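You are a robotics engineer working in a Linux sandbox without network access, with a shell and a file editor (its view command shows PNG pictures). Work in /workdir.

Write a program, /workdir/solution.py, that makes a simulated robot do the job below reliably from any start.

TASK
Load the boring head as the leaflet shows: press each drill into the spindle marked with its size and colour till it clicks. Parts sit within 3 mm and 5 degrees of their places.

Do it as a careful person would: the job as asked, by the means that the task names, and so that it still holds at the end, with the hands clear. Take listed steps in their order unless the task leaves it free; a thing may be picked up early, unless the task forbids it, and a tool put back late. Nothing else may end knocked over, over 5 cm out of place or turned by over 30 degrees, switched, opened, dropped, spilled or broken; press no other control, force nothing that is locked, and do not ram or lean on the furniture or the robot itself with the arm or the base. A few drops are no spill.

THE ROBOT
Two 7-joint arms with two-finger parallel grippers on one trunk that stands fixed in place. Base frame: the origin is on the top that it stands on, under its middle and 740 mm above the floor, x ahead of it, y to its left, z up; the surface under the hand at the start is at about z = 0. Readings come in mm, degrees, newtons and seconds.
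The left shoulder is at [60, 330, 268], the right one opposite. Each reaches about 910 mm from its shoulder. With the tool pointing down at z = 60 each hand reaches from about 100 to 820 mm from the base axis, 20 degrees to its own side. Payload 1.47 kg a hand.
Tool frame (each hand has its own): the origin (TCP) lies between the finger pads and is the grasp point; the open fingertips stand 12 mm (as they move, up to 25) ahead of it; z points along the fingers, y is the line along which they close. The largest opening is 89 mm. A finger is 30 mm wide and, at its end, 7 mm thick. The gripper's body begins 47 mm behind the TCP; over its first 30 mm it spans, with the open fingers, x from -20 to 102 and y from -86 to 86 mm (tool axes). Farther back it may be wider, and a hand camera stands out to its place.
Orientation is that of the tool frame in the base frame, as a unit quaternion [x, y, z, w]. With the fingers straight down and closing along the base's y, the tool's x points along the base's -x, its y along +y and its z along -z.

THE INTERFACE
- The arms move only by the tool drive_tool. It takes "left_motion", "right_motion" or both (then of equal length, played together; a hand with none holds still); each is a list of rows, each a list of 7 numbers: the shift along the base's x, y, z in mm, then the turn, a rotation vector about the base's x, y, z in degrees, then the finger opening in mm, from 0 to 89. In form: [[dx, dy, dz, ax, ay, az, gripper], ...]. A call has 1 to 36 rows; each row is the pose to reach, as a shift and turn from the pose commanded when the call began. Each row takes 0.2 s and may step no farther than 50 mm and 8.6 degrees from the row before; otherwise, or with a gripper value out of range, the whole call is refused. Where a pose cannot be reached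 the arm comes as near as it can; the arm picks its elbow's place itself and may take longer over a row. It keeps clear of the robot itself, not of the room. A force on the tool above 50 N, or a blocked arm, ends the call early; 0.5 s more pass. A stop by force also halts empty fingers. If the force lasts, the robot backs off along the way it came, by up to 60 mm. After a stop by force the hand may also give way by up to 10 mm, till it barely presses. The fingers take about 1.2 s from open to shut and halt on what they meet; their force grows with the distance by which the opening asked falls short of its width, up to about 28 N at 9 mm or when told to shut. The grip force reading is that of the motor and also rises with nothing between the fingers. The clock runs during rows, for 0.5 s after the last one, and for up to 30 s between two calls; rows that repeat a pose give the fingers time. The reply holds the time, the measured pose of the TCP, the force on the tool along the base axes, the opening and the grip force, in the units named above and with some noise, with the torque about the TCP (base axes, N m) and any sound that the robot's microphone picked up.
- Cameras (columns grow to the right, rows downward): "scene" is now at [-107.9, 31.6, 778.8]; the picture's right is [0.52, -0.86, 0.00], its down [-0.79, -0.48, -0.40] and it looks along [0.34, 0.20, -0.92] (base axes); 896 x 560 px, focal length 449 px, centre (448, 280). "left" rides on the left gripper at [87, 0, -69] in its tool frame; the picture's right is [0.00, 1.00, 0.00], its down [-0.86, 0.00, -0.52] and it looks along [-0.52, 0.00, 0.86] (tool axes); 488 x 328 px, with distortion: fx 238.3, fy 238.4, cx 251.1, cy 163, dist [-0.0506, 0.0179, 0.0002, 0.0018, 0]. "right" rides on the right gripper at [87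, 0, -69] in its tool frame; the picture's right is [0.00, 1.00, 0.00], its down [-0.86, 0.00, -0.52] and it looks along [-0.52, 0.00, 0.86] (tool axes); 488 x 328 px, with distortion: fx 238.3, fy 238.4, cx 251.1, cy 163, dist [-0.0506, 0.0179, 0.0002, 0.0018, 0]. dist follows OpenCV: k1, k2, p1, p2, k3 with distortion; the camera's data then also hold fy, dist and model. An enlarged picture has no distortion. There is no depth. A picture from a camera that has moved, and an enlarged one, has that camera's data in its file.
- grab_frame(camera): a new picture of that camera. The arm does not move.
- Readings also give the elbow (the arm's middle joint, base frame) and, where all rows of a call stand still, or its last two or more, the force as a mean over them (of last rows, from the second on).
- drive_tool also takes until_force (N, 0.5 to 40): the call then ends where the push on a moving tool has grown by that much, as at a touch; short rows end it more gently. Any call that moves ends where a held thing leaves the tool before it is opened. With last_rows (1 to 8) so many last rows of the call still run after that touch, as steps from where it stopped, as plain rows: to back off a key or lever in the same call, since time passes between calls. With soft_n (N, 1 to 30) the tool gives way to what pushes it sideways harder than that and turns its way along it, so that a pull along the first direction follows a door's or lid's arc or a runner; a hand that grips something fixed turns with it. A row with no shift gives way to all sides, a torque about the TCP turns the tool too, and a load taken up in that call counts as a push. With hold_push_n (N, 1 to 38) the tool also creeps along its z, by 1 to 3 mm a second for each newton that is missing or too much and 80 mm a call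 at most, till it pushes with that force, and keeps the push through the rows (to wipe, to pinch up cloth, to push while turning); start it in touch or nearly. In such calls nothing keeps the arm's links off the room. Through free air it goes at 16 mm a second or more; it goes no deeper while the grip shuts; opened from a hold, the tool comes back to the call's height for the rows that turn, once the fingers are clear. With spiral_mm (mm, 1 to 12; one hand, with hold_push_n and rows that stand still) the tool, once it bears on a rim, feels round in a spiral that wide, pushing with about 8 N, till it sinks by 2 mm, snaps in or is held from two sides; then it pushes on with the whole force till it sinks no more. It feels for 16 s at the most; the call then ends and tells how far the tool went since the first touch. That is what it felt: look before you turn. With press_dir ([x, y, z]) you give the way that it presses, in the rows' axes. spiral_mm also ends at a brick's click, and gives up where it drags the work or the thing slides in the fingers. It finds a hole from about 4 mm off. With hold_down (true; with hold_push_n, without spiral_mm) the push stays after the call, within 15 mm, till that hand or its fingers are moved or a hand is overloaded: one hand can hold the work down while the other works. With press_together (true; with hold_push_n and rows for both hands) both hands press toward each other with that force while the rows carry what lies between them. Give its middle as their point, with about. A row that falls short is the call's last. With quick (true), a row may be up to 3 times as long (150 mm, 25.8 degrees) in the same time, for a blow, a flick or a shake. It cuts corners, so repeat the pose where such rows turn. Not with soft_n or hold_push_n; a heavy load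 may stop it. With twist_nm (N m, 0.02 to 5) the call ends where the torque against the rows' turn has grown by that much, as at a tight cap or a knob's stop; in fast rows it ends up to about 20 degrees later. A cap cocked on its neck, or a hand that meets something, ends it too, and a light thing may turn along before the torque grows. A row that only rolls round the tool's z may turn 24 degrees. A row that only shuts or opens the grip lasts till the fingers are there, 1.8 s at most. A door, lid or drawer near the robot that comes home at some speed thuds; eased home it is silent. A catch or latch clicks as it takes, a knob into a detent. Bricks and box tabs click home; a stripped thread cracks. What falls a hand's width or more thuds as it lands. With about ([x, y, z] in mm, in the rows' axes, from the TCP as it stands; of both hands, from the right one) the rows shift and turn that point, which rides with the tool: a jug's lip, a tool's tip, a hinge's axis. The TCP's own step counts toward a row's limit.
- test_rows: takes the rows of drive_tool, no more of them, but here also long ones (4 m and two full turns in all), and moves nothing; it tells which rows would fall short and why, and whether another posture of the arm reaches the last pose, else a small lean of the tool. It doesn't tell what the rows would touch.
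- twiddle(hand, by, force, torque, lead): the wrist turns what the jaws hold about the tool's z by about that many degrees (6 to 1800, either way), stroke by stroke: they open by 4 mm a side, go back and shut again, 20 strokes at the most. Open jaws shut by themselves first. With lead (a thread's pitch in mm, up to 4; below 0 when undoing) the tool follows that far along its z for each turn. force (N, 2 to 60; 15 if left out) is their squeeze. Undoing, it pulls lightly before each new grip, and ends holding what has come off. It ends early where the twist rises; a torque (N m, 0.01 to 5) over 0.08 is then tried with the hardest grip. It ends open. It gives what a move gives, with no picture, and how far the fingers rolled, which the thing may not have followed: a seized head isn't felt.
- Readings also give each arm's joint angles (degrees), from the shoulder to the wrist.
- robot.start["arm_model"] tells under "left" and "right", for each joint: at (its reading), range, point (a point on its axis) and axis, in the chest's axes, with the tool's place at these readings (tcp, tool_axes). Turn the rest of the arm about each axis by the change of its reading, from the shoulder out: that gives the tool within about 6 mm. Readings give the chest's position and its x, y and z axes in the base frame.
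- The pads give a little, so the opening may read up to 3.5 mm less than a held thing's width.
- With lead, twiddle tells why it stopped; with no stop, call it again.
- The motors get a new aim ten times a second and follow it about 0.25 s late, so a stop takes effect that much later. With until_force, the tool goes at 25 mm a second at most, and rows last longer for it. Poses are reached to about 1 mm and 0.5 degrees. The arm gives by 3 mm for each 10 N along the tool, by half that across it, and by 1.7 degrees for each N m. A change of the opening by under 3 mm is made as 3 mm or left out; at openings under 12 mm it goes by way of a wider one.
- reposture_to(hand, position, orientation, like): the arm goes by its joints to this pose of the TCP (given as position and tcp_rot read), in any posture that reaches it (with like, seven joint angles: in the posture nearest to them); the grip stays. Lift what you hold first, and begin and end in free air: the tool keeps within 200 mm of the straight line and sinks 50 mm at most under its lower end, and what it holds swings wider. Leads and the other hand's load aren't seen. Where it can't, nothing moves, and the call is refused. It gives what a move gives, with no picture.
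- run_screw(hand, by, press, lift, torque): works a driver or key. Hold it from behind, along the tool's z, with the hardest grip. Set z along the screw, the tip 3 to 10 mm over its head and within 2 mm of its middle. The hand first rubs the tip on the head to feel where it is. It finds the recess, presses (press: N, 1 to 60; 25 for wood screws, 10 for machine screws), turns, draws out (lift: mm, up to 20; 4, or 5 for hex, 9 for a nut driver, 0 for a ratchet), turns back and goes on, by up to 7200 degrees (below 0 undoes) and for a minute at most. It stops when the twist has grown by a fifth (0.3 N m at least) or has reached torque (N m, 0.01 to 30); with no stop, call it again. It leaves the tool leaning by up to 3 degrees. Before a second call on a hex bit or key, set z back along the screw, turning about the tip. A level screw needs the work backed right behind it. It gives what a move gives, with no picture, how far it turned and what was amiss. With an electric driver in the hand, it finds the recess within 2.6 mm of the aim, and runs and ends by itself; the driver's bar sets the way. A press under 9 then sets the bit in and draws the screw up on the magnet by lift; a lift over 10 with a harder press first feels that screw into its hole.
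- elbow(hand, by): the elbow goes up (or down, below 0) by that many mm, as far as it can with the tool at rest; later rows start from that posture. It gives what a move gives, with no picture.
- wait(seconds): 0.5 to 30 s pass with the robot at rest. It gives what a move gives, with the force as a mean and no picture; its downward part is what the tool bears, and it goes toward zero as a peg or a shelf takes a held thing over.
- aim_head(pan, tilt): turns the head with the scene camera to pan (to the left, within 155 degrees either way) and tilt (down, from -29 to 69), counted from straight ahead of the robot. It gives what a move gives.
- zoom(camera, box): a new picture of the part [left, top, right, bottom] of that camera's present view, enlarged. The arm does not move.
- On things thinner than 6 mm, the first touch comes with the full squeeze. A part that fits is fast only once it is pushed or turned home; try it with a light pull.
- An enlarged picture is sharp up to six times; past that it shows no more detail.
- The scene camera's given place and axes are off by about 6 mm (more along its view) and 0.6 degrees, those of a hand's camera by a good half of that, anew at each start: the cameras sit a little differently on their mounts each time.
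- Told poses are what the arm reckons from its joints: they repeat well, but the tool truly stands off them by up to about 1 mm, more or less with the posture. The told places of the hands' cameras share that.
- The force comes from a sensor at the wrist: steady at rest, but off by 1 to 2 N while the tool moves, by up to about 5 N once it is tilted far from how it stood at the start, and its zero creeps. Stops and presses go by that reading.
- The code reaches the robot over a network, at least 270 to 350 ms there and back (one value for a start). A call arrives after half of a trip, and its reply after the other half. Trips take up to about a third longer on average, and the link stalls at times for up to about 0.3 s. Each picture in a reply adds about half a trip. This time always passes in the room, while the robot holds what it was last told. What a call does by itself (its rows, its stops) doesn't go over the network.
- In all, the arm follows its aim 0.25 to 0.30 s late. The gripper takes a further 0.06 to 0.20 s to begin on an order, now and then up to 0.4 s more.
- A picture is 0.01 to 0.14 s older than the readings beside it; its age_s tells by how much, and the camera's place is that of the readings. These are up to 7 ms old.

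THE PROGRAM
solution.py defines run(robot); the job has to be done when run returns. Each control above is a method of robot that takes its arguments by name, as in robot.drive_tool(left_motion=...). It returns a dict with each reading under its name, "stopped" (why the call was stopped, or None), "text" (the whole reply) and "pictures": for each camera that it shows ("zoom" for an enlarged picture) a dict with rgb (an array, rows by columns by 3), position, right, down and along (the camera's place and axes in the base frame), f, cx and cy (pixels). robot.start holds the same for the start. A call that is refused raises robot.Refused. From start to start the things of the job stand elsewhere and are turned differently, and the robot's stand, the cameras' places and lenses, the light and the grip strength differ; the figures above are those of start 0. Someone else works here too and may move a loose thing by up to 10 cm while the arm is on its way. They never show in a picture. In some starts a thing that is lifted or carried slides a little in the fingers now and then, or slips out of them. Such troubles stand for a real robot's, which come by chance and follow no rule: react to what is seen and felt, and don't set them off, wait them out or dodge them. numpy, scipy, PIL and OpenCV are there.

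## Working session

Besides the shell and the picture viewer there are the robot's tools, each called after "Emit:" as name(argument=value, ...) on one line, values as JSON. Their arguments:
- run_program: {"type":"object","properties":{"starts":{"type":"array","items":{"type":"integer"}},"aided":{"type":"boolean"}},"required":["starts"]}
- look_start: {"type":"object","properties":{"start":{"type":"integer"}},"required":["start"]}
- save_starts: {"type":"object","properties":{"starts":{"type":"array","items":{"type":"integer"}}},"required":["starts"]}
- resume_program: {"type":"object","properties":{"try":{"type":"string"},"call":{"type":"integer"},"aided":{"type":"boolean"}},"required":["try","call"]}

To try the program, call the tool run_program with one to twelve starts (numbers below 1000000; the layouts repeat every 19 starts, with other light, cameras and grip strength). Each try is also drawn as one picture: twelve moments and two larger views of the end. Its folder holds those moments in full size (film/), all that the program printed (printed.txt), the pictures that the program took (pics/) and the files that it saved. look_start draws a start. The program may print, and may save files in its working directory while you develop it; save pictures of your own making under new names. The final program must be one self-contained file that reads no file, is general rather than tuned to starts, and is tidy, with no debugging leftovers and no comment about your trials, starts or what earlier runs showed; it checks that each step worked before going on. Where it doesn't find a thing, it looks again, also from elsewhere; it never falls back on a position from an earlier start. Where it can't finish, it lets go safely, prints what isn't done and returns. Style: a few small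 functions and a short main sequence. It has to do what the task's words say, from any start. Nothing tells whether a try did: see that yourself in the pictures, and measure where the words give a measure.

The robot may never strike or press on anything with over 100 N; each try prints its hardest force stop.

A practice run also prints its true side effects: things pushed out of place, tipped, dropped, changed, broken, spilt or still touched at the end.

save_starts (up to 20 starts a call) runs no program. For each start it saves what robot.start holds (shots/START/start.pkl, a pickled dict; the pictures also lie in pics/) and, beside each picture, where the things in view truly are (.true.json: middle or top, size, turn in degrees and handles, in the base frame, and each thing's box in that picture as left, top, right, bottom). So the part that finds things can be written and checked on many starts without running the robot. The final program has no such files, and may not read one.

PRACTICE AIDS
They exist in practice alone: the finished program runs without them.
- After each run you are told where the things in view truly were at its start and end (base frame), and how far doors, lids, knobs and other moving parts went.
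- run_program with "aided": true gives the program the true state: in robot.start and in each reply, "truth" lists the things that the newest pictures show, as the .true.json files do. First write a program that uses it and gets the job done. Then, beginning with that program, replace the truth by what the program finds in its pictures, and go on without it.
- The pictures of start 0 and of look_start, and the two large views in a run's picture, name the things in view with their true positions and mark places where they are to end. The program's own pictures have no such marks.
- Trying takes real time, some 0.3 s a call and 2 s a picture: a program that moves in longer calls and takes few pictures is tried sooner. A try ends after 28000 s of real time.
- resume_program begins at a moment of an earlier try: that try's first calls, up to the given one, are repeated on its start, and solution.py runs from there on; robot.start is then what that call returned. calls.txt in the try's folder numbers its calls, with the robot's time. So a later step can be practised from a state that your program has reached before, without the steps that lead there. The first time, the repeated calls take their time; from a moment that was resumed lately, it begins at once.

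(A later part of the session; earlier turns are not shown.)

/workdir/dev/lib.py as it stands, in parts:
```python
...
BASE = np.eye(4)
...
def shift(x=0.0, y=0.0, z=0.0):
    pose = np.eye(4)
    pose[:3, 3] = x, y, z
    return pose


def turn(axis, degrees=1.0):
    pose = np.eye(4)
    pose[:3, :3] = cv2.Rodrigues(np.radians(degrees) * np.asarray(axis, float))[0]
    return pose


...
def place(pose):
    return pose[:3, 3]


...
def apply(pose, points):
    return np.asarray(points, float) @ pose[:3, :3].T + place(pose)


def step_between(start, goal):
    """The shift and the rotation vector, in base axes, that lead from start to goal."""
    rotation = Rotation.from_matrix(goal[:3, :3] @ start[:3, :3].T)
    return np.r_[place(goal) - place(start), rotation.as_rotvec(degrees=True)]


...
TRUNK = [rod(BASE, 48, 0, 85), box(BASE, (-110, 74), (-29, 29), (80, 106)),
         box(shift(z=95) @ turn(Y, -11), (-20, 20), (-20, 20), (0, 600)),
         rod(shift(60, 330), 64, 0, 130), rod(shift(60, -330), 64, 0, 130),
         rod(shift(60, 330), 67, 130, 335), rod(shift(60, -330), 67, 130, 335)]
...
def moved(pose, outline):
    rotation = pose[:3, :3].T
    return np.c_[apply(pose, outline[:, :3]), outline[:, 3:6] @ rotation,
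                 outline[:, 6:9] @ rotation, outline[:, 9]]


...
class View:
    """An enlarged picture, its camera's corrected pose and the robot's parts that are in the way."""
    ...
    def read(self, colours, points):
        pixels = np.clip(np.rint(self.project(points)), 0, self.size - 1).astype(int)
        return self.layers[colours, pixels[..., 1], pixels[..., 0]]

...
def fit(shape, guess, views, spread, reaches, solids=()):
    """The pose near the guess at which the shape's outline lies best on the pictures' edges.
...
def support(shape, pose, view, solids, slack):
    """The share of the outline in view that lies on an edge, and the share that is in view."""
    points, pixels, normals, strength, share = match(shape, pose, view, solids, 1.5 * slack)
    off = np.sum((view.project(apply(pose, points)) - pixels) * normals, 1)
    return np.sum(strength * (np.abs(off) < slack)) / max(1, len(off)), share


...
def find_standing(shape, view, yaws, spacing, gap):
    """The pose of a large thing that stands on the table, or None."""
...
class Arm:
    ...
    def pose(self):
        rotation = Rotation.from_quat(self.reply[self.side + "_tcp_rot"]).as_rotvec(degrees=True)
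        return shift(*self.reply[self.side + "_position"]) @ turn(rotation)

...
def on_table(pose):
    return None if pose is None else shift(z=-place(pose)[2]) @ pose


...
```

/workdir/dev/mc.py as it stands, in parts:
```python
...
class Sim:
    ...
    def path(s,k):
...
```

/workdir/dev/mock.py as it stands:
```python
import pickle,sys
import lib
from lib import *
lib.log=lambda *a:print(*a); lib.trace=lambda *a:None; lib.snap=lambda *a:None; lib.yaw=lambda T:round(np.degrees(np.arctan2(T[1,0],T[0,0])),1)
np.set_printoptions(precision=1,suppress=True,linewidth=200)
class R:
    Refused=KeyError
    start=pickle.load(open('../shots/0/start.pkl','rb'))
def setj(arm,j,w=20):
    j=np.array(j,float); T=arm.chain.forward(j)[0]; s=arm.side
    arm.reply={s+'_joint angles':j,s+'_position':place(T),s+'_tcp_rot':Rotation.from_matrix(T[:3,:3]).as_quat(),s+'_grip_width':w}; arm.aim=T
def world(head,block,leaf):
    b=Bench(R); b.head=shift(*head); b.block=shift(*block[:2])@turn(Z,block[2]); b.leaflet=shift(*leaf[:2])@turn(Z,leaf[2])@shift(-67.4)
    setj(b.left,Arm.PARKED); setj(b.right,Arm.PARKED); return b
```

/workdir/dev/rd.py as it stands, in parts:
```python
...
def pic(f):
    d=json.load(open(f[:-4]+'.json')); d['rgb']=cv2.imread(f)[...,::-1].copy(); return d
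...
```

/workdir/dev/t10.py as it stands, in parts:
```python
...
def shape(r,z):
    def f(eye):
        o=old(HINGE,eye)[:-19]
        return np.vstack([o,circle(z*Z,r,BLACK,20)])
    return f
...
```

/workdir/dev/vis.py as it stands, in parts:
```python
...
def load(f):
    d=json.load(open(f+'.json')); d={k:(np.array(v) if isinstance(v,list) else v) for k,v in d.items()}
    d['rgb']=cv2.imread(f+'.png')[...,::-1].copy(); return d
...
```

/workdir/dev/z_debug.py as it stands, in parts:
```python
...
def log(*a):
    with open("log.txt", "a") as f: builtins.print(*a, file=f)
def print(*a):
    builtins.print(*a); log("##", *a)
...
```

```bash
cd /workdir/runs; for s in 76 79 85 86 82 84; do echo == $s; grep -v '^    go\|push \|  pic\|seen\|wide' 023_start$s/log.txt | grep -B4 '^## Sp' | cut -c1-190; done; echo == 78;  grep -v '^    go\|push \|  pic' 023_start78/log.txt | grep 'seen\|pick\|##\|put\|leafl\|TEST' | cut -c1-150 | tail -n +14 | head -50
```

```text
== 76
pick right black 35 mm borer [ 299.9 -178.1   11.8] 10.0 22.0 tilt 0 room 28.4
  confirm black 35 mm borer [ 0.  -0.3 -0.5  0.  -0.   0. ] 1.02
  took right 10.1 10.0
    t 698.7 right [ 300.2 -149.8   44.4] F [0.7, -0.1, 0.0] w 0.0 {'err': 11.3} STOP ['stopped in row 3 (right hand): the held thing left the tool']
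## Spindle 7: the black 35 mm borer slipped out of the right hand.
== 79
pick right black 35 mm borer [150.5 -58.6  11.3] 10.0 22.0 tilt 0 room 18.7
  confirm black 35 mm borer [ 0.   0.4  0.3  0.1 -0.   0. ] 1.01
  took right 10.0 10.0
    t 807.8 right [150.2 -31.7 103. ] F [-1.1, -0.7, -0.1] w 0.0 {'err': 0.6} STOP ['stopped in row 5 (right hand): the held thing left the tool']
## Spindle 7: the black 35 mm borer slipped out of the right hand.
== 85
pick right red 5 mm drill [243.6 -30.1  11. ] 5.0 17.0 tilt 0 room 4.7
  confirm red 5 mm drill [ 0.   0.2 -0.3 -0.2  0.  -0. ] 1.0
  took right 4.7 5.0
    t 435.9 right [267.9 -53.9  55.5] F [0.4, -0.4, -0.5] w 0.0 {'err': 0.3} STOP ['stopped in row 6 (right hand): the held thing left the tool']
## Spindle 4: the red 5 mm drill slipped out of the right hand.
--
pick right black 35 mm borer [119.5  89.8  12.2] 10.0 22.0 tilt 0 room 20.1
  confirm black 35 mm borer [-0.  -0.4 -0.2 -0.4 -0.  -0. ] 1.03
  took right 9.9 10.0
    t 891.2 right [269.4 -31.3 217.4] F [0.2, -0.2, -0.4] w 0.0 {'off': 1.0} STOP ['heard: thud, thud', 'stopped (right hand): the held thing left the tool']
## Spindle 7: the black 35 mm borer slipped out of the right hand.
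== 86
pick left black 8 mm drill [201.  -83.4  40.2] 20.0 36.0 tilt 1 room 6.8
  confirm black 8 mm drill [ 0.7 -0.6 -0.   0.  -0.   0. ] 0.7
  took left 19.6 20.0
    t 208.0 left [201.4 -83.6  84.7] F [0.0, -0.5, -1.0] w 8.0 {'err': 1.7} STOP ['stopped in row 5 (left hand): the held thing left the tool']
## Spindle 5: the black 8 mm drill slipped out of the left hand.
--
pick right black 35 mm borer [ 329.2 -271.3   11.5] 10.0 22.0 tilt 0 room 60.5
  confirm black 35 mm borer [-0.  -0.  -0.4 -0.2  0.   0. ] 1.01
  took right 10.0 10.0
    t 832.2 right [ 348.9 -291.2   53.2] F [-0.1, -0.3, 0.5] w 0.0 {'err': 0.2} STOP ['stopped in row 6 (right hand): the held thing left the tool']
## Spindle 7: the black 35 mm borer slipped out of the right hand.
== 82
     eased [-0.3  0.   0.2]
pick right black 35 mm borer [ 271.8 -282.6   12.6] 79.0 89 tilt 20 room 11.3
  confirm black 35 mm borer [-0.   2.3  2.   2.1 -0.   0. ] 1.09
  took right 63.2 79.0
## Spindle 7: the right hand got no proper hold of the black 35 mm borer.
== 84
     eased [ 1.3 -0.6 -2.4]
pick right red 5 mm drill [ 189.4 -187.7   12. ] 20.0 32.0 tilt 12 room 14.5
  confirm red 5 mm drill [-0.   0.   0.4 -0.2 -0.   0. ] 0.99
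  took right 0.0 20.0
## Spindle 2: the right hand got no proper hold of the red 5 mm drill.
--
put down [179.7  30.4  13.1]
pick right red 5 mm drill [323.5 -33.3  11.7] 69.0 81.0 tilt 20 room 0.1
  confirm red 5 mm drill [-0.   0.9 -0.7  0.   0.  -0. ] 1.0
    t 477.6 right [329.3 -35.3  49.8] F [-0.7, 0.0, 0.1] w 80.4 {'until_force': 6, 'err': 23.1} STOP ['stopped in row 12 (right hand): the force on the tool changed by as much as was asked']
## Spindle 4: the right hand was stopped on its way.
== 78
  seen black 8 mm drill 0.81 [192.2  24.6  54.7] [0. 0. 1.] True
pick left black 8 mm drill [247.2  49.5  40.8] 20.0 36.0 tilt 1 room 7.2
pick left black 8 mm drill [192.2  24.4  40.2] 20.0 36.0 tilt 1 room 6.7
pick right red 5 mm drill [124.6 -19.6  10. ] 10.0 22.0 tilt 20 room 15.9
put down [ 300.2 -179.8    9.6]
  seen red 5 mm drill 1.0 [ 307.9 -177.3   10.8] [ 1. -0.  0.] True
  seen red 15 mm borer 0.99 [320.8 -82.6  10.7] [-0.7 -0.7 -0. ] True
pick right red 5 mm drill [ 301.4 -177.3   10.7] 10.0 22.0 tilt 0 room 32.5
## Spindle 4: the fingers found no room round the red 5 mm drill.
leaflet [419.8 229.2 132.3] -9.6
  seen black 35 mm borer 1.05 [127.   42.2  13.2] [-0.1  1.   0.1] True
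  seen black 5 mm drill 0.97 [152.  143.5   9.6] [ 0.1 -1.  -0. ] True
  seen red 15 mm borer 1.0 [320.1 -82.7  10.7] [-0.7 -0.7 -0. ] True
  seen red 5 mm drill 0.98 [286.7  56.4  10. ] [ 0.2 -1.   0. ] True
  seen red 15 mm borer 0.83 [319.8 -82.4  10.9] [-0.8 -0.7 -0. ] False
## Spindle 4: the fingers found no room round the red 5 mm drill.
leaflet [422.  229.5 132.3] -9.0
  seen black 35 mm borer 1.05 [127.   42.3  12.8] [-0.1  1.   0.1] True
  seen black 5 mm drill 0.96 [151.8 143.6   9.6] [ 0.1 -1.   0. ] True
  seen red 15 mm borer 1.0 [320.  -82.5  10.8] [-0.7 -0.7 -0. ] True
  seen red 5 mm drill 0.98 [286.6  56.4   9.8] [ 0.2 -1.   0. ] True
  seen red 15 mm borer 0.85 [319.6 -82.2  10.6] [-0.7 -0.7 -0. ] False
pick right red 5 mm drill [285.1  62.7   9.7] 5.0 11.0 tilt 35 room -0.2
put down [ 360.3 -150.2    9.3]
  seen red 5 mm drill 1.0 [ 362.9 -157.1   11.1] [ 0. -1.  0.] True
  seen red 15 mm borer 1.0 [320.9 -81.9   9.7] [-0.7 -0.7 -0.1] True
pick right red 5 mm drill [ 362.9 -150.6   11. ] 10.0 22.0 tilt 0 room 25.3
pick right black 5 mm drill [151.3 150.1   9.6] 69.0 81.0 tilt 0 room 4.2
put down [ 300.1 -180.     9.2]
  seen black 5 mm drill 1.0 [ 299.  -187.6   10.4] [-0.7 -0.7  0. ] True
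  seen red 15 mm borer 0.99 [320.7 -82.8  10.4] [-0.7 -0.7 -0. ] True
pick right black 5 mm drill [ 303.6 -183.    10.3] 10.0 22.0 tilt 0 room 29.8
pick right red 15 mm borer [327.1 -76.2  11. ] 10.0 22.0 tilt 12 room 13.3
pick right black 35 mm borer [128.   30.9  11.2] 35.0 47.0 tilt 0 room 5.4
put down [ 329.5 -149.9   11.1]
  seen black 35 mm borer 1.05 [ 321.8 -142.5   12.2] [-0.7  0.7  0.1] True
pick right black 35 mm borer [ 329.8 -150.7   11. ] 10.0 22.0 tilt 0 room 60.1
## All seven drills are home.
```

```bash
cd /workdir/dev; wc -l mc.out; grep -v ' ok ' mc.out | cut -c1-220
```

```text
171 mc.out
20 L2 black 35  [78.  14.6] [-0.3 -0.9  0.1] FAIL the fingers found no room round the black 35 mm borer 16s  T8
29 L12 black 35  [ 80.  -87.4] [1.  0.1 0.1] FAIL the fingers found no room round the black 35 mm borer 68s pick right  35.0 47.0 tilt 0 room 10.5 | pick right  20.0 32.0 tilt 0 room 10.8 | pick right  20.0 32.0 tilt 0 r
38 L2 red 5 mm  [320.9   1.9] [-1.  -0.2  0. ] FAIL the fingers found no room round the red 5 mm drill 8s  T0
54 L0 red 5 mm  [ 82.6 -48.9] [-1.   0.3  0. ] FAIL the fingers found no room round the red 5 mm drill 84s  T228
63 L10 black 5 m [ 83.3 -43.6] [-0.4  0.9  0. ] FAIL the fingers found no room round the black 5 mm drill 83s  T242
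71 L18 black 35  [ 144.1 -151.9] [0.9 0.3 0.1] FAIL the fingers found no room round the black 35 mm borer 24s pick right  20.0 32.0 tilt 12 room 60.5 | pick right  20.0 32.0 tilt 0 room 22.8 | pick right  20.0 32.0 tilt 
99 L10 black 35  [119.3  46. ] [ 0.9 -0.4  0.1] FAIL the fingers found no room round the black 35 mm borer 15s pick right  35.0 47.0 tilt 0 room 8.2 | pick right  20.0 32.0 tilt 0 room 22.9 | pick right  20.0 32.0 tilt 0
120 L13 red 5 mm  [ 85.1 -52.3] [-0.6  0.8  0. ] FAIL the fingers found no room round the red 5 mm drill 38s  T139
121 L14 red 5 mm  [83.6 50.4] [ 0.3 -1.   0. ] FAIL the fingers found no room round the red 5 mm drill 55s  T110
126 L0 red 5 mm  [371.2 -48.5] [0.8 0.6 0. ] FAIL the right hand was stopped on its way 1s pick right  10.0 22.0 tilt 12 room 8.3 T0
133 L8 black 5 m [ 129.8 -197.6] [0.1 1.  0. ] FAIL the fingers found no room round the black 5 mm drill 24s pick right  20.0 32.0 tilt 20 room 50.7 | pick right  5.0 17.0 tilt 0 room 26.5 | pick right  20.0 32.0 tilt 0 
141 L16 red 5 mm  [ 99.3 -46.8] [-0.1 -1.   0. ] FAIL the fingers found no room round the red 5 mm drill 22s pick right  5.0 17.0 tilt 0 room 11.3 | pick right  5.0 17.0 tilt 0 room 26.4 | pick right  20.0 32.0 tilt 0 ro
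152 L9 red 15 mm [ 74.1 -20.9] [ 0.2 -1.  -0.1] FAIL the fingers found no room round the red 15 mm borer 10s  T0
170 L9 red 15 mm [ 385.1 -143.7] [ 1.  -0.2 -0.1] FAIL the fingers found no room round the red 15 mm borer 5s  T0
```

```bash
cd /workdir/dev; cat > t13.py <<'E'
from rd import *
import re
def nums(l): return [float(x) for x in re.findall(r'-?\d+\.?\d*',l)]
def truth(s):
    th={}
    for f in glob.glob(f'../shots/{s%19}/pics/*.true.json'):
        for t in json.load(open(f))['things']: th[t['name']]=t
    lf=th['boring head leaflet']; return shift(*lf['centre'][:2])@turn(Z,lf['yaw']+90)@shift(-96.5)
E=[]
for d in sorted(glob.glob('../runs/02[13]_*')):
    s=int(d.split('start')[1]); L=open(d+'/log.txt').read().split('\n')
    h=nums(next(l for l in L if l.startswith('head'))); b=nums(next(l for l in L if l.startswith('block')))
    head=shift(*h[:3])@turn(Z,h[3]); block=shift(*b[:3])@turn(Z,b[3])
    f=sorted(glob.glob(d+'/pics/*_scene.png'))[1]; n=int(os.path.basename(f)[:3])
    whole=View(pic(f),BASE,TRUNK); scene=View(pic(f'{d}/pics/{n+1:03d}_zoom.png'),BASE,TRUNK)
    T=truth(s); l0=on_table(find_standing(leaflet_outline,whole,range(-60,61,3),12,12))
    sb=find_standing(block_outline,scene,range(-90,90,6),8,8)
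    def landmarks(eye): return np.vstack([moved(pose, shape(apply(inv(pose), eye))) for shape, pose in ((head_outline, head), (block_outline, block))])
    seen=fit(landmarks,shift(*(place(sb)-place(block))),[scene],[10,10,10,.7,.7,.7],(6,3,2))
    am=inv(scene.pose)@inv(seen)@scene.pose; whole.pose=whole.pose@am; scene.pose=scene.pose@am
    l1=fit(leaflet_outline,l0,[whole,scene],[10,10,0,0,0,3],(20,10,5,3))
    e=[step_between(BASE,inv(T)@l)[[0,1,5]] for l in (l0,l1)]; E.append(e)
    print(s,*e,step_between(BASE,seen),support(leaflet_outline,l1,whole,[],1.5))
print(np.mean(E,0),np.std(E,0))
E
python3 t13.py
```

```text
68 [ 1.7 11.4 -0.5] [ 3.6 -0.9  0.1] [ 2.9  8.6  6.9 -0.1 -0.3  0.5] (np.float32(0.62381744), np.float64(1.0))
69 [10.  -5.2 -0.4] [ 3.5  0.9 -0.3] [ 7.5  0.   7.2 -0.1 -0.4 -0.5] (np.float32(0.6821191), np.float64(1.0))
70 [14.5 -1.5  1. ] [ 1.4  0.6 -0. ] [10.5 -5.  -6.8 -0.3 -0.9  0.6] (np.float32(0.60714287), np.float64(1.0))
71 [ 0.8 -2.4 -0.5] [3.3 0.2 0.2] [-7.9 -1.   7.7 -0.1  0.4 -0.2] (np.float32(0.6135643), np.float64(1.0))
72 [ 5.5 -5.9 -1.5] [ 3.5 -1.2 -0.2] [ 2.7 -2.6  3.8  0.2 -0.6 -0.2] (np.float32(0.60224634), np.float64(1.0))
73 [-1.6  0.4 -1.1] [ 3.9 -0.5 -0.2] [-5.6 -2.5 -1.2 -0.2  0.2  0.4] (np.float32(0.5964505), np.float64(1.0))
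74 [-0.5  9.5 -0.9] [3.8 1.5 0.6] [ 0.9  9.2 -3.1  0.4 -0.3 -0.2] (np.float32(0.625), np.float64(1.0))
75 [ 7.7 -4.8 -0.8] [ 3.7  0.8 -0.5] [ 6.1 -9.   4.3 -0.5 -0.3  0.3] (np.float32(0.6591439), np.float64(1.0))
76 [ 7.5 -9.4  0. ] [2.4 0.  0.1] [ -0.8  -8.1 -13.2  -0.5  -0.1  -0.3] (np.float32(0.625), np.float64(1.0))
77 [-3.1 10.4 -1.1] [ 2.3  0.9 -0.2] [-10.3   8.2   4.2   0.4   0.5   0. ] (np.float32(0.625), np.float64(1.0))
78 [-7.6 -7.4 -0.6] [ 0.4 -4.7  0.7] [-9.1 -1.  -5.5 -0.2  0.1 -0.1] (np.float32(0.6019271), np.float64(1.0))
79 [-10.7  10.5  -0.7] [ 4.4 -0.1 -0.3] [-9.8  3.  -1.8  0.2  0.5  0.8] (np.float32(0.6067092), np.float64(1.0))
80 [-7.6 -4.5 -2.5] [ 2.4 -0.1 -0.8] [-10.4  -0.8   2.1  -0.1   0.2  -0.4] (np.float32(0.6230942), np.float64(1.0))
81 [13.5 -7.   0.8] [3.9 0.1 0.1] [ 2.6 -6.8 -4.2 -1.  -0.3 -0.1] (np.float32(0.64285713), np.float64(1.0))
82 [14.7 -0.9 -0.1] [ 3.9 -0.4 -0.2] [ 9.1 -0.1 -0.9 -0.3 -0.4 -0. ] (np.float32(0.6496367), np.float64(1.0))
83 [  5.7 -10.3  -0.4] [ 2.6 -0.4 -0.8] [-1.6 -9.4 -4.5 -0.5 -0.5 -0.1] (np.float32(0.69172966), np.float64(1.0))
84 [-4.1 -9.1  0.1] [ 3.   1.4 -0. ] [-6.5 -6.9  6.6 -0.4  0.1 -0.5] (np.float32(0.625), np.float64(1.0))
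85 [ 2.5  6.9 -0.8] [ 2.2 -0.3  0.3] [ 1.7  5.   5.9  0.1 -0.5  0.2] (np.float32(0.61563003), np.float64(1.0))
86 [-0.7  7.3 -0.9] [ 3.4 -0.1 -0.3] [-6.2  7.7  8.8  0.3 -0.4 -0.1] (np.float32(0.6834604), np.float64(1.0))
89 [ 9.2  6.7 -0.2] [2.3 0.4 0.1] [-0.   5.6 -0.4  0.2 -0.2  0.1] (np.float32(0.64285713), np.float64(1.0))
[[ 2.9 -0.3 -0.6]
 [ 3.  -0.1 -0.1]] [[7.3 7.3 0.8]
 [1.  1.3 0.4]]
```

```bash
cd /workdir/runs; grep -v 'push \|  pic\|wide\|seen' 018_start59/log.txt | cut -c1-150 | awk '/pick right red/{c++} c>=2' | head -70; grep -n 'def leaflet_solids' -A4 018_start59/solution.py
```

```text
pick right red 5 mm drill [ 320.5 -202.5   11.6] 10.0 22.0 tilt 0 room 52.8
  confirm red 5 mm drill [-0.   0.1  0.  -0.1 -0.   0. ] 1.0
  took right 9.6 10.0
    t 322.8 right [ 274.1 -151.4  118.3] F [-0.1, -0.6, 0.2] w 0.0 {'off': 110.0} STOP ['stopped (right hand): the held thing left the tool']
    go right 326.4 [ 290.6 -102.2  155.2] 1 [  26  -34    0  169   65   44 -114]
## Spindle 2: the red 5 mm drill slipped in the right hand.
    go right 333.4 [ 288.9 -437.8  329.4] 1 [ 10 -70 -23 149 -22  80  -1]
    go right 353.3 [288.2 -82.2 152.6] 1 [ 31 -31  26 161  -6  36  60]
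    go right 363.4 [269.6 100.8 160.4] 1 [ 64   3   6 128 -27  45  89]
    go right 377.4 [ 281.  -152.9  178.8] 1 [ 38 -35   1 156   0  59 -13]
pick right red 5 mm drill [ 298.2 -132.1   10.1] 10.0 22.0 tilt 0 room 19.4
  confirm red 5 mm drill [-0.   0.2 -0.2  0.1 -0.  -0. ] 1.0
  took right 9.9 10.0
    go right 394.7 [ 289.8 -102.   155.5] 1 [  50  -38  -25  171   49   32 -102]
    go right 399.1 [269.7 -32.1 215.6] 1 [ 68 -42 -24 167  34  24 -73]
    go left 402.8 [199.2  71.6 291.7] 1 [  70  -77  -25  171   -1   45 -124]
  confirm red 5 mm drill [ 0.5  0.4  0.6 -1.1 -1.7 -0. ] 0.96
  took left 19.5 20.0
    go right 420.3 [ 288.7 -437.6  328.6] 1 [ 10 -70 -23 149 -22  79  -1]
  REFUSED left [  86.  -51.  -46.  166.   -2.   19. -137.] [ 38. -48.   0. 164. 160.  -0. 134.] [354. 137. 253.]
  REFUSED left [ 60. -49. -22. 165.  79.  11.  -1.] [ 38. -48.   0. 164. 160.  -0. 134.] [354. 137. 253.]
  REFUSED left [ 60. -49. -22. 165.  79.  11.  -1.] [ 49. -48. -11. 164. 120.   5.  67.] [371. 118. 278.]
  REFUSED left [ 60. -49. -22. 165.  79.  11.  -1.] [ 24. -48.   0. 164. 160.  -0. 118.] [391. 212. 253.]
  REFUSED left [ 60. -49. -22. 165.  79.  11.  -1.] [ 42. -48. -11. 164. 120.   5.  58.] [394. 156. 278.]
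    go left 434.2 [221.  354.6 231. ] 2 [ 45 -40 -30 146 160 -71 -62]
  confirm red 5 mm drill [ 0.1 -0.3 -1.5  0.  -0.5  0. ] 0.75
    t 441.0 left [220.  354.5 127.1] F [0.1, -0.9, -1.2] w 19.5 {'until_force': 6, 'err': 5.7} STOP ['stopped in row 17 (left hand): the force on the 
  insert 1 left over [-0.8  0.3  5.6] [0.1, -0.9, -1.2]
    t 449.0 left [220.4 354.3 122.3] F [-2.8, -0.7, 9.9] w 19.5 {'err': 4.4}  ['heard: snap']
  pushed True 3.9 [-3.5 -1.1 18.7]
    go left 476.6 [288.4 438.5 328.4] 3 [ 10 -70 -24 149 -22  79  -2]
    go right 482.8 [298.   59.7 173.7] 1 [  56    1    2  125    0   54 -135]
pick right red 5 mm drill [284.6  63.5  11.1] 69.0 81.0 tilt 0 room 0.1
  confirm red 5 mm drill [ 0.  -0.1  0.3 -0.1  0.   0. ] 0.95
  took right 68.8 69.0
    go right 504.5 [427.5 -76.4 125.9] 2 [  23   10    1  123   28   60 -128]
    t 508.9 right [427.4 -76.   24.2] F [-0.5, -0.5, 0.6] w 68.8 {'until_force': 4, 'err': 10.6} STOP ['stopped in row 9 (right hand): the force on th
put down [420.4 -59.3  18.1]
    go right 524.1 [ 438.8 -114.8  156.4] 2 [  7  -1  23 131   1  50 149]
    go right 536.1 [466.7 -70.9 177.2] 2 [ 27   8   0 116  13  60 156]
pick right red 5 mm drill [423.  -64.3  11.3] 10.0 22.0 tilt 12 room 8.5
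  confirm red 5 mm drill [ 0.  -0.2 -0.2 -0.1  0.  -0. ] 0.98
  took right 9.6 10.0
    go right 557.8 [265.2 -33.5 214.3] 2 [ 57 -44   1 172  60  13 -82]
    go right 562.2 [315.  -92.3 323.5] 1 [ 28 -53  -1 158  43  48 -79]
    go left 566.2 [250.4  22.2 390.6] 1 [  79  -56  -25  148    2   46 -136]
  confirm red 5 mm drill [-1.6  0.4 -0.1 -1.4 -2.9 -0. ] 0.94
  took left 20.1 20.0
    go right 583.7 [ 288.5 -437.5  328.9] 1 [ 10 -70 -23 149 -22  79  -1]
  REFUSED left [  95.  -40.  -44.  143.    8.   30. -149.] [ 59. -48.   0. 164. 160.  -0. 156.] [261.  41. 253.]
  REFUSED left [ 74. -43. -20. 153.  85.  17.   4.] [ 59. -48.   0. 164. 160.  -0. 156.] [261.  41. 253.]
  REFUSED left [ 74. -43. -20. 153.  85.  17.   4.] [ 67. -46. -10. 158. 122.   9.  80.] [296.   3. 324.]
  REFUSED left [ 74. -43. -20. 153.  85.  17.   4.] [ 46. -48.   0. 164. 160.  -0. 140.] [322.  95. 253.]
  REFUSED left [ 74. -43. -20. 153.  85.  17.   4.] [ 60. -46. -10. 158. 122.   9.  72.] [332.  33. 324.]
    go left 600.9 [220.3 290.4 230.5] 3 [ 66 -40 -30 146 160 -70 -41]
  confirm red 5 mm drill [ 0.2  0.2 -0.1  0.  -0.8 -0. ] 0.74
    t 606.7 left [220.7 290.7 135.4] F [-0.6, -1.0, -0.2] w 19.5 {'until_force': 6, 'err': 14.4} STOP ['stopped in row 11 (left hand): the force on th
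  insert 3 left over [-0.1 -0.1 14.4] [-0.6, -1.0, -0.2]
    t 616.3 left [220.4 288.2 124.3] F [0.0, -1.0, 0.3] w 19.5 {'hold_push_n': 10, 'spiral_mm': 6, 'err': 11.4} STOP ['the left tool went since the fi
    t 624.1 left [220.5 288.7 119.5] F [-0.8, 3.1, 14.3] w 19.5 {'err': 4.3}  ['heard: snap']
  pushed True 2.3 [-1.8  2.4 20.1]
    go left 641.0 [288.4 438.1 328.4] 2 [ 10 -70 -23 149 -22  79  -1]
    go right 649.4 [144.4 143.5 172.7] 2 [  78    6    2  120    0   55 -104]
pick right black 5 mm drill [151.6 150.6  10.1] 69.0 81.0 tilt 0 room 4.5
  confirm black 5 mm drill [ 0.   0.2 -0.2 -0.6 -0.  -0. ] 1.0
  took right 68.8 69.0
    go right 669.2 [414.9 -64.5 134.8] 2 [  48    9  -23  124   33   62 -130]
    t 674.1 right [414.8 -64.8  27.3] F [-0.7, -0.6, 0.4] w 68.8 {'until_force': 4, 'err': 4.8} STOP ['stopped in row 11 (right hand): the force on th
put down [420.2 -60.5  12.2]
    go right 688.9 [ 439.1 -115.7  150.5] 2 [  8  -1  22 131   0  50 150]
175:def leaflet_solids(pose):
176-    return [box(pose @ turn(Y, LEAFLET_LEAN), (0, 60), (-210, 210), (0, 297))]
177-
178-
179-def drill_solids(kind, pose):
```

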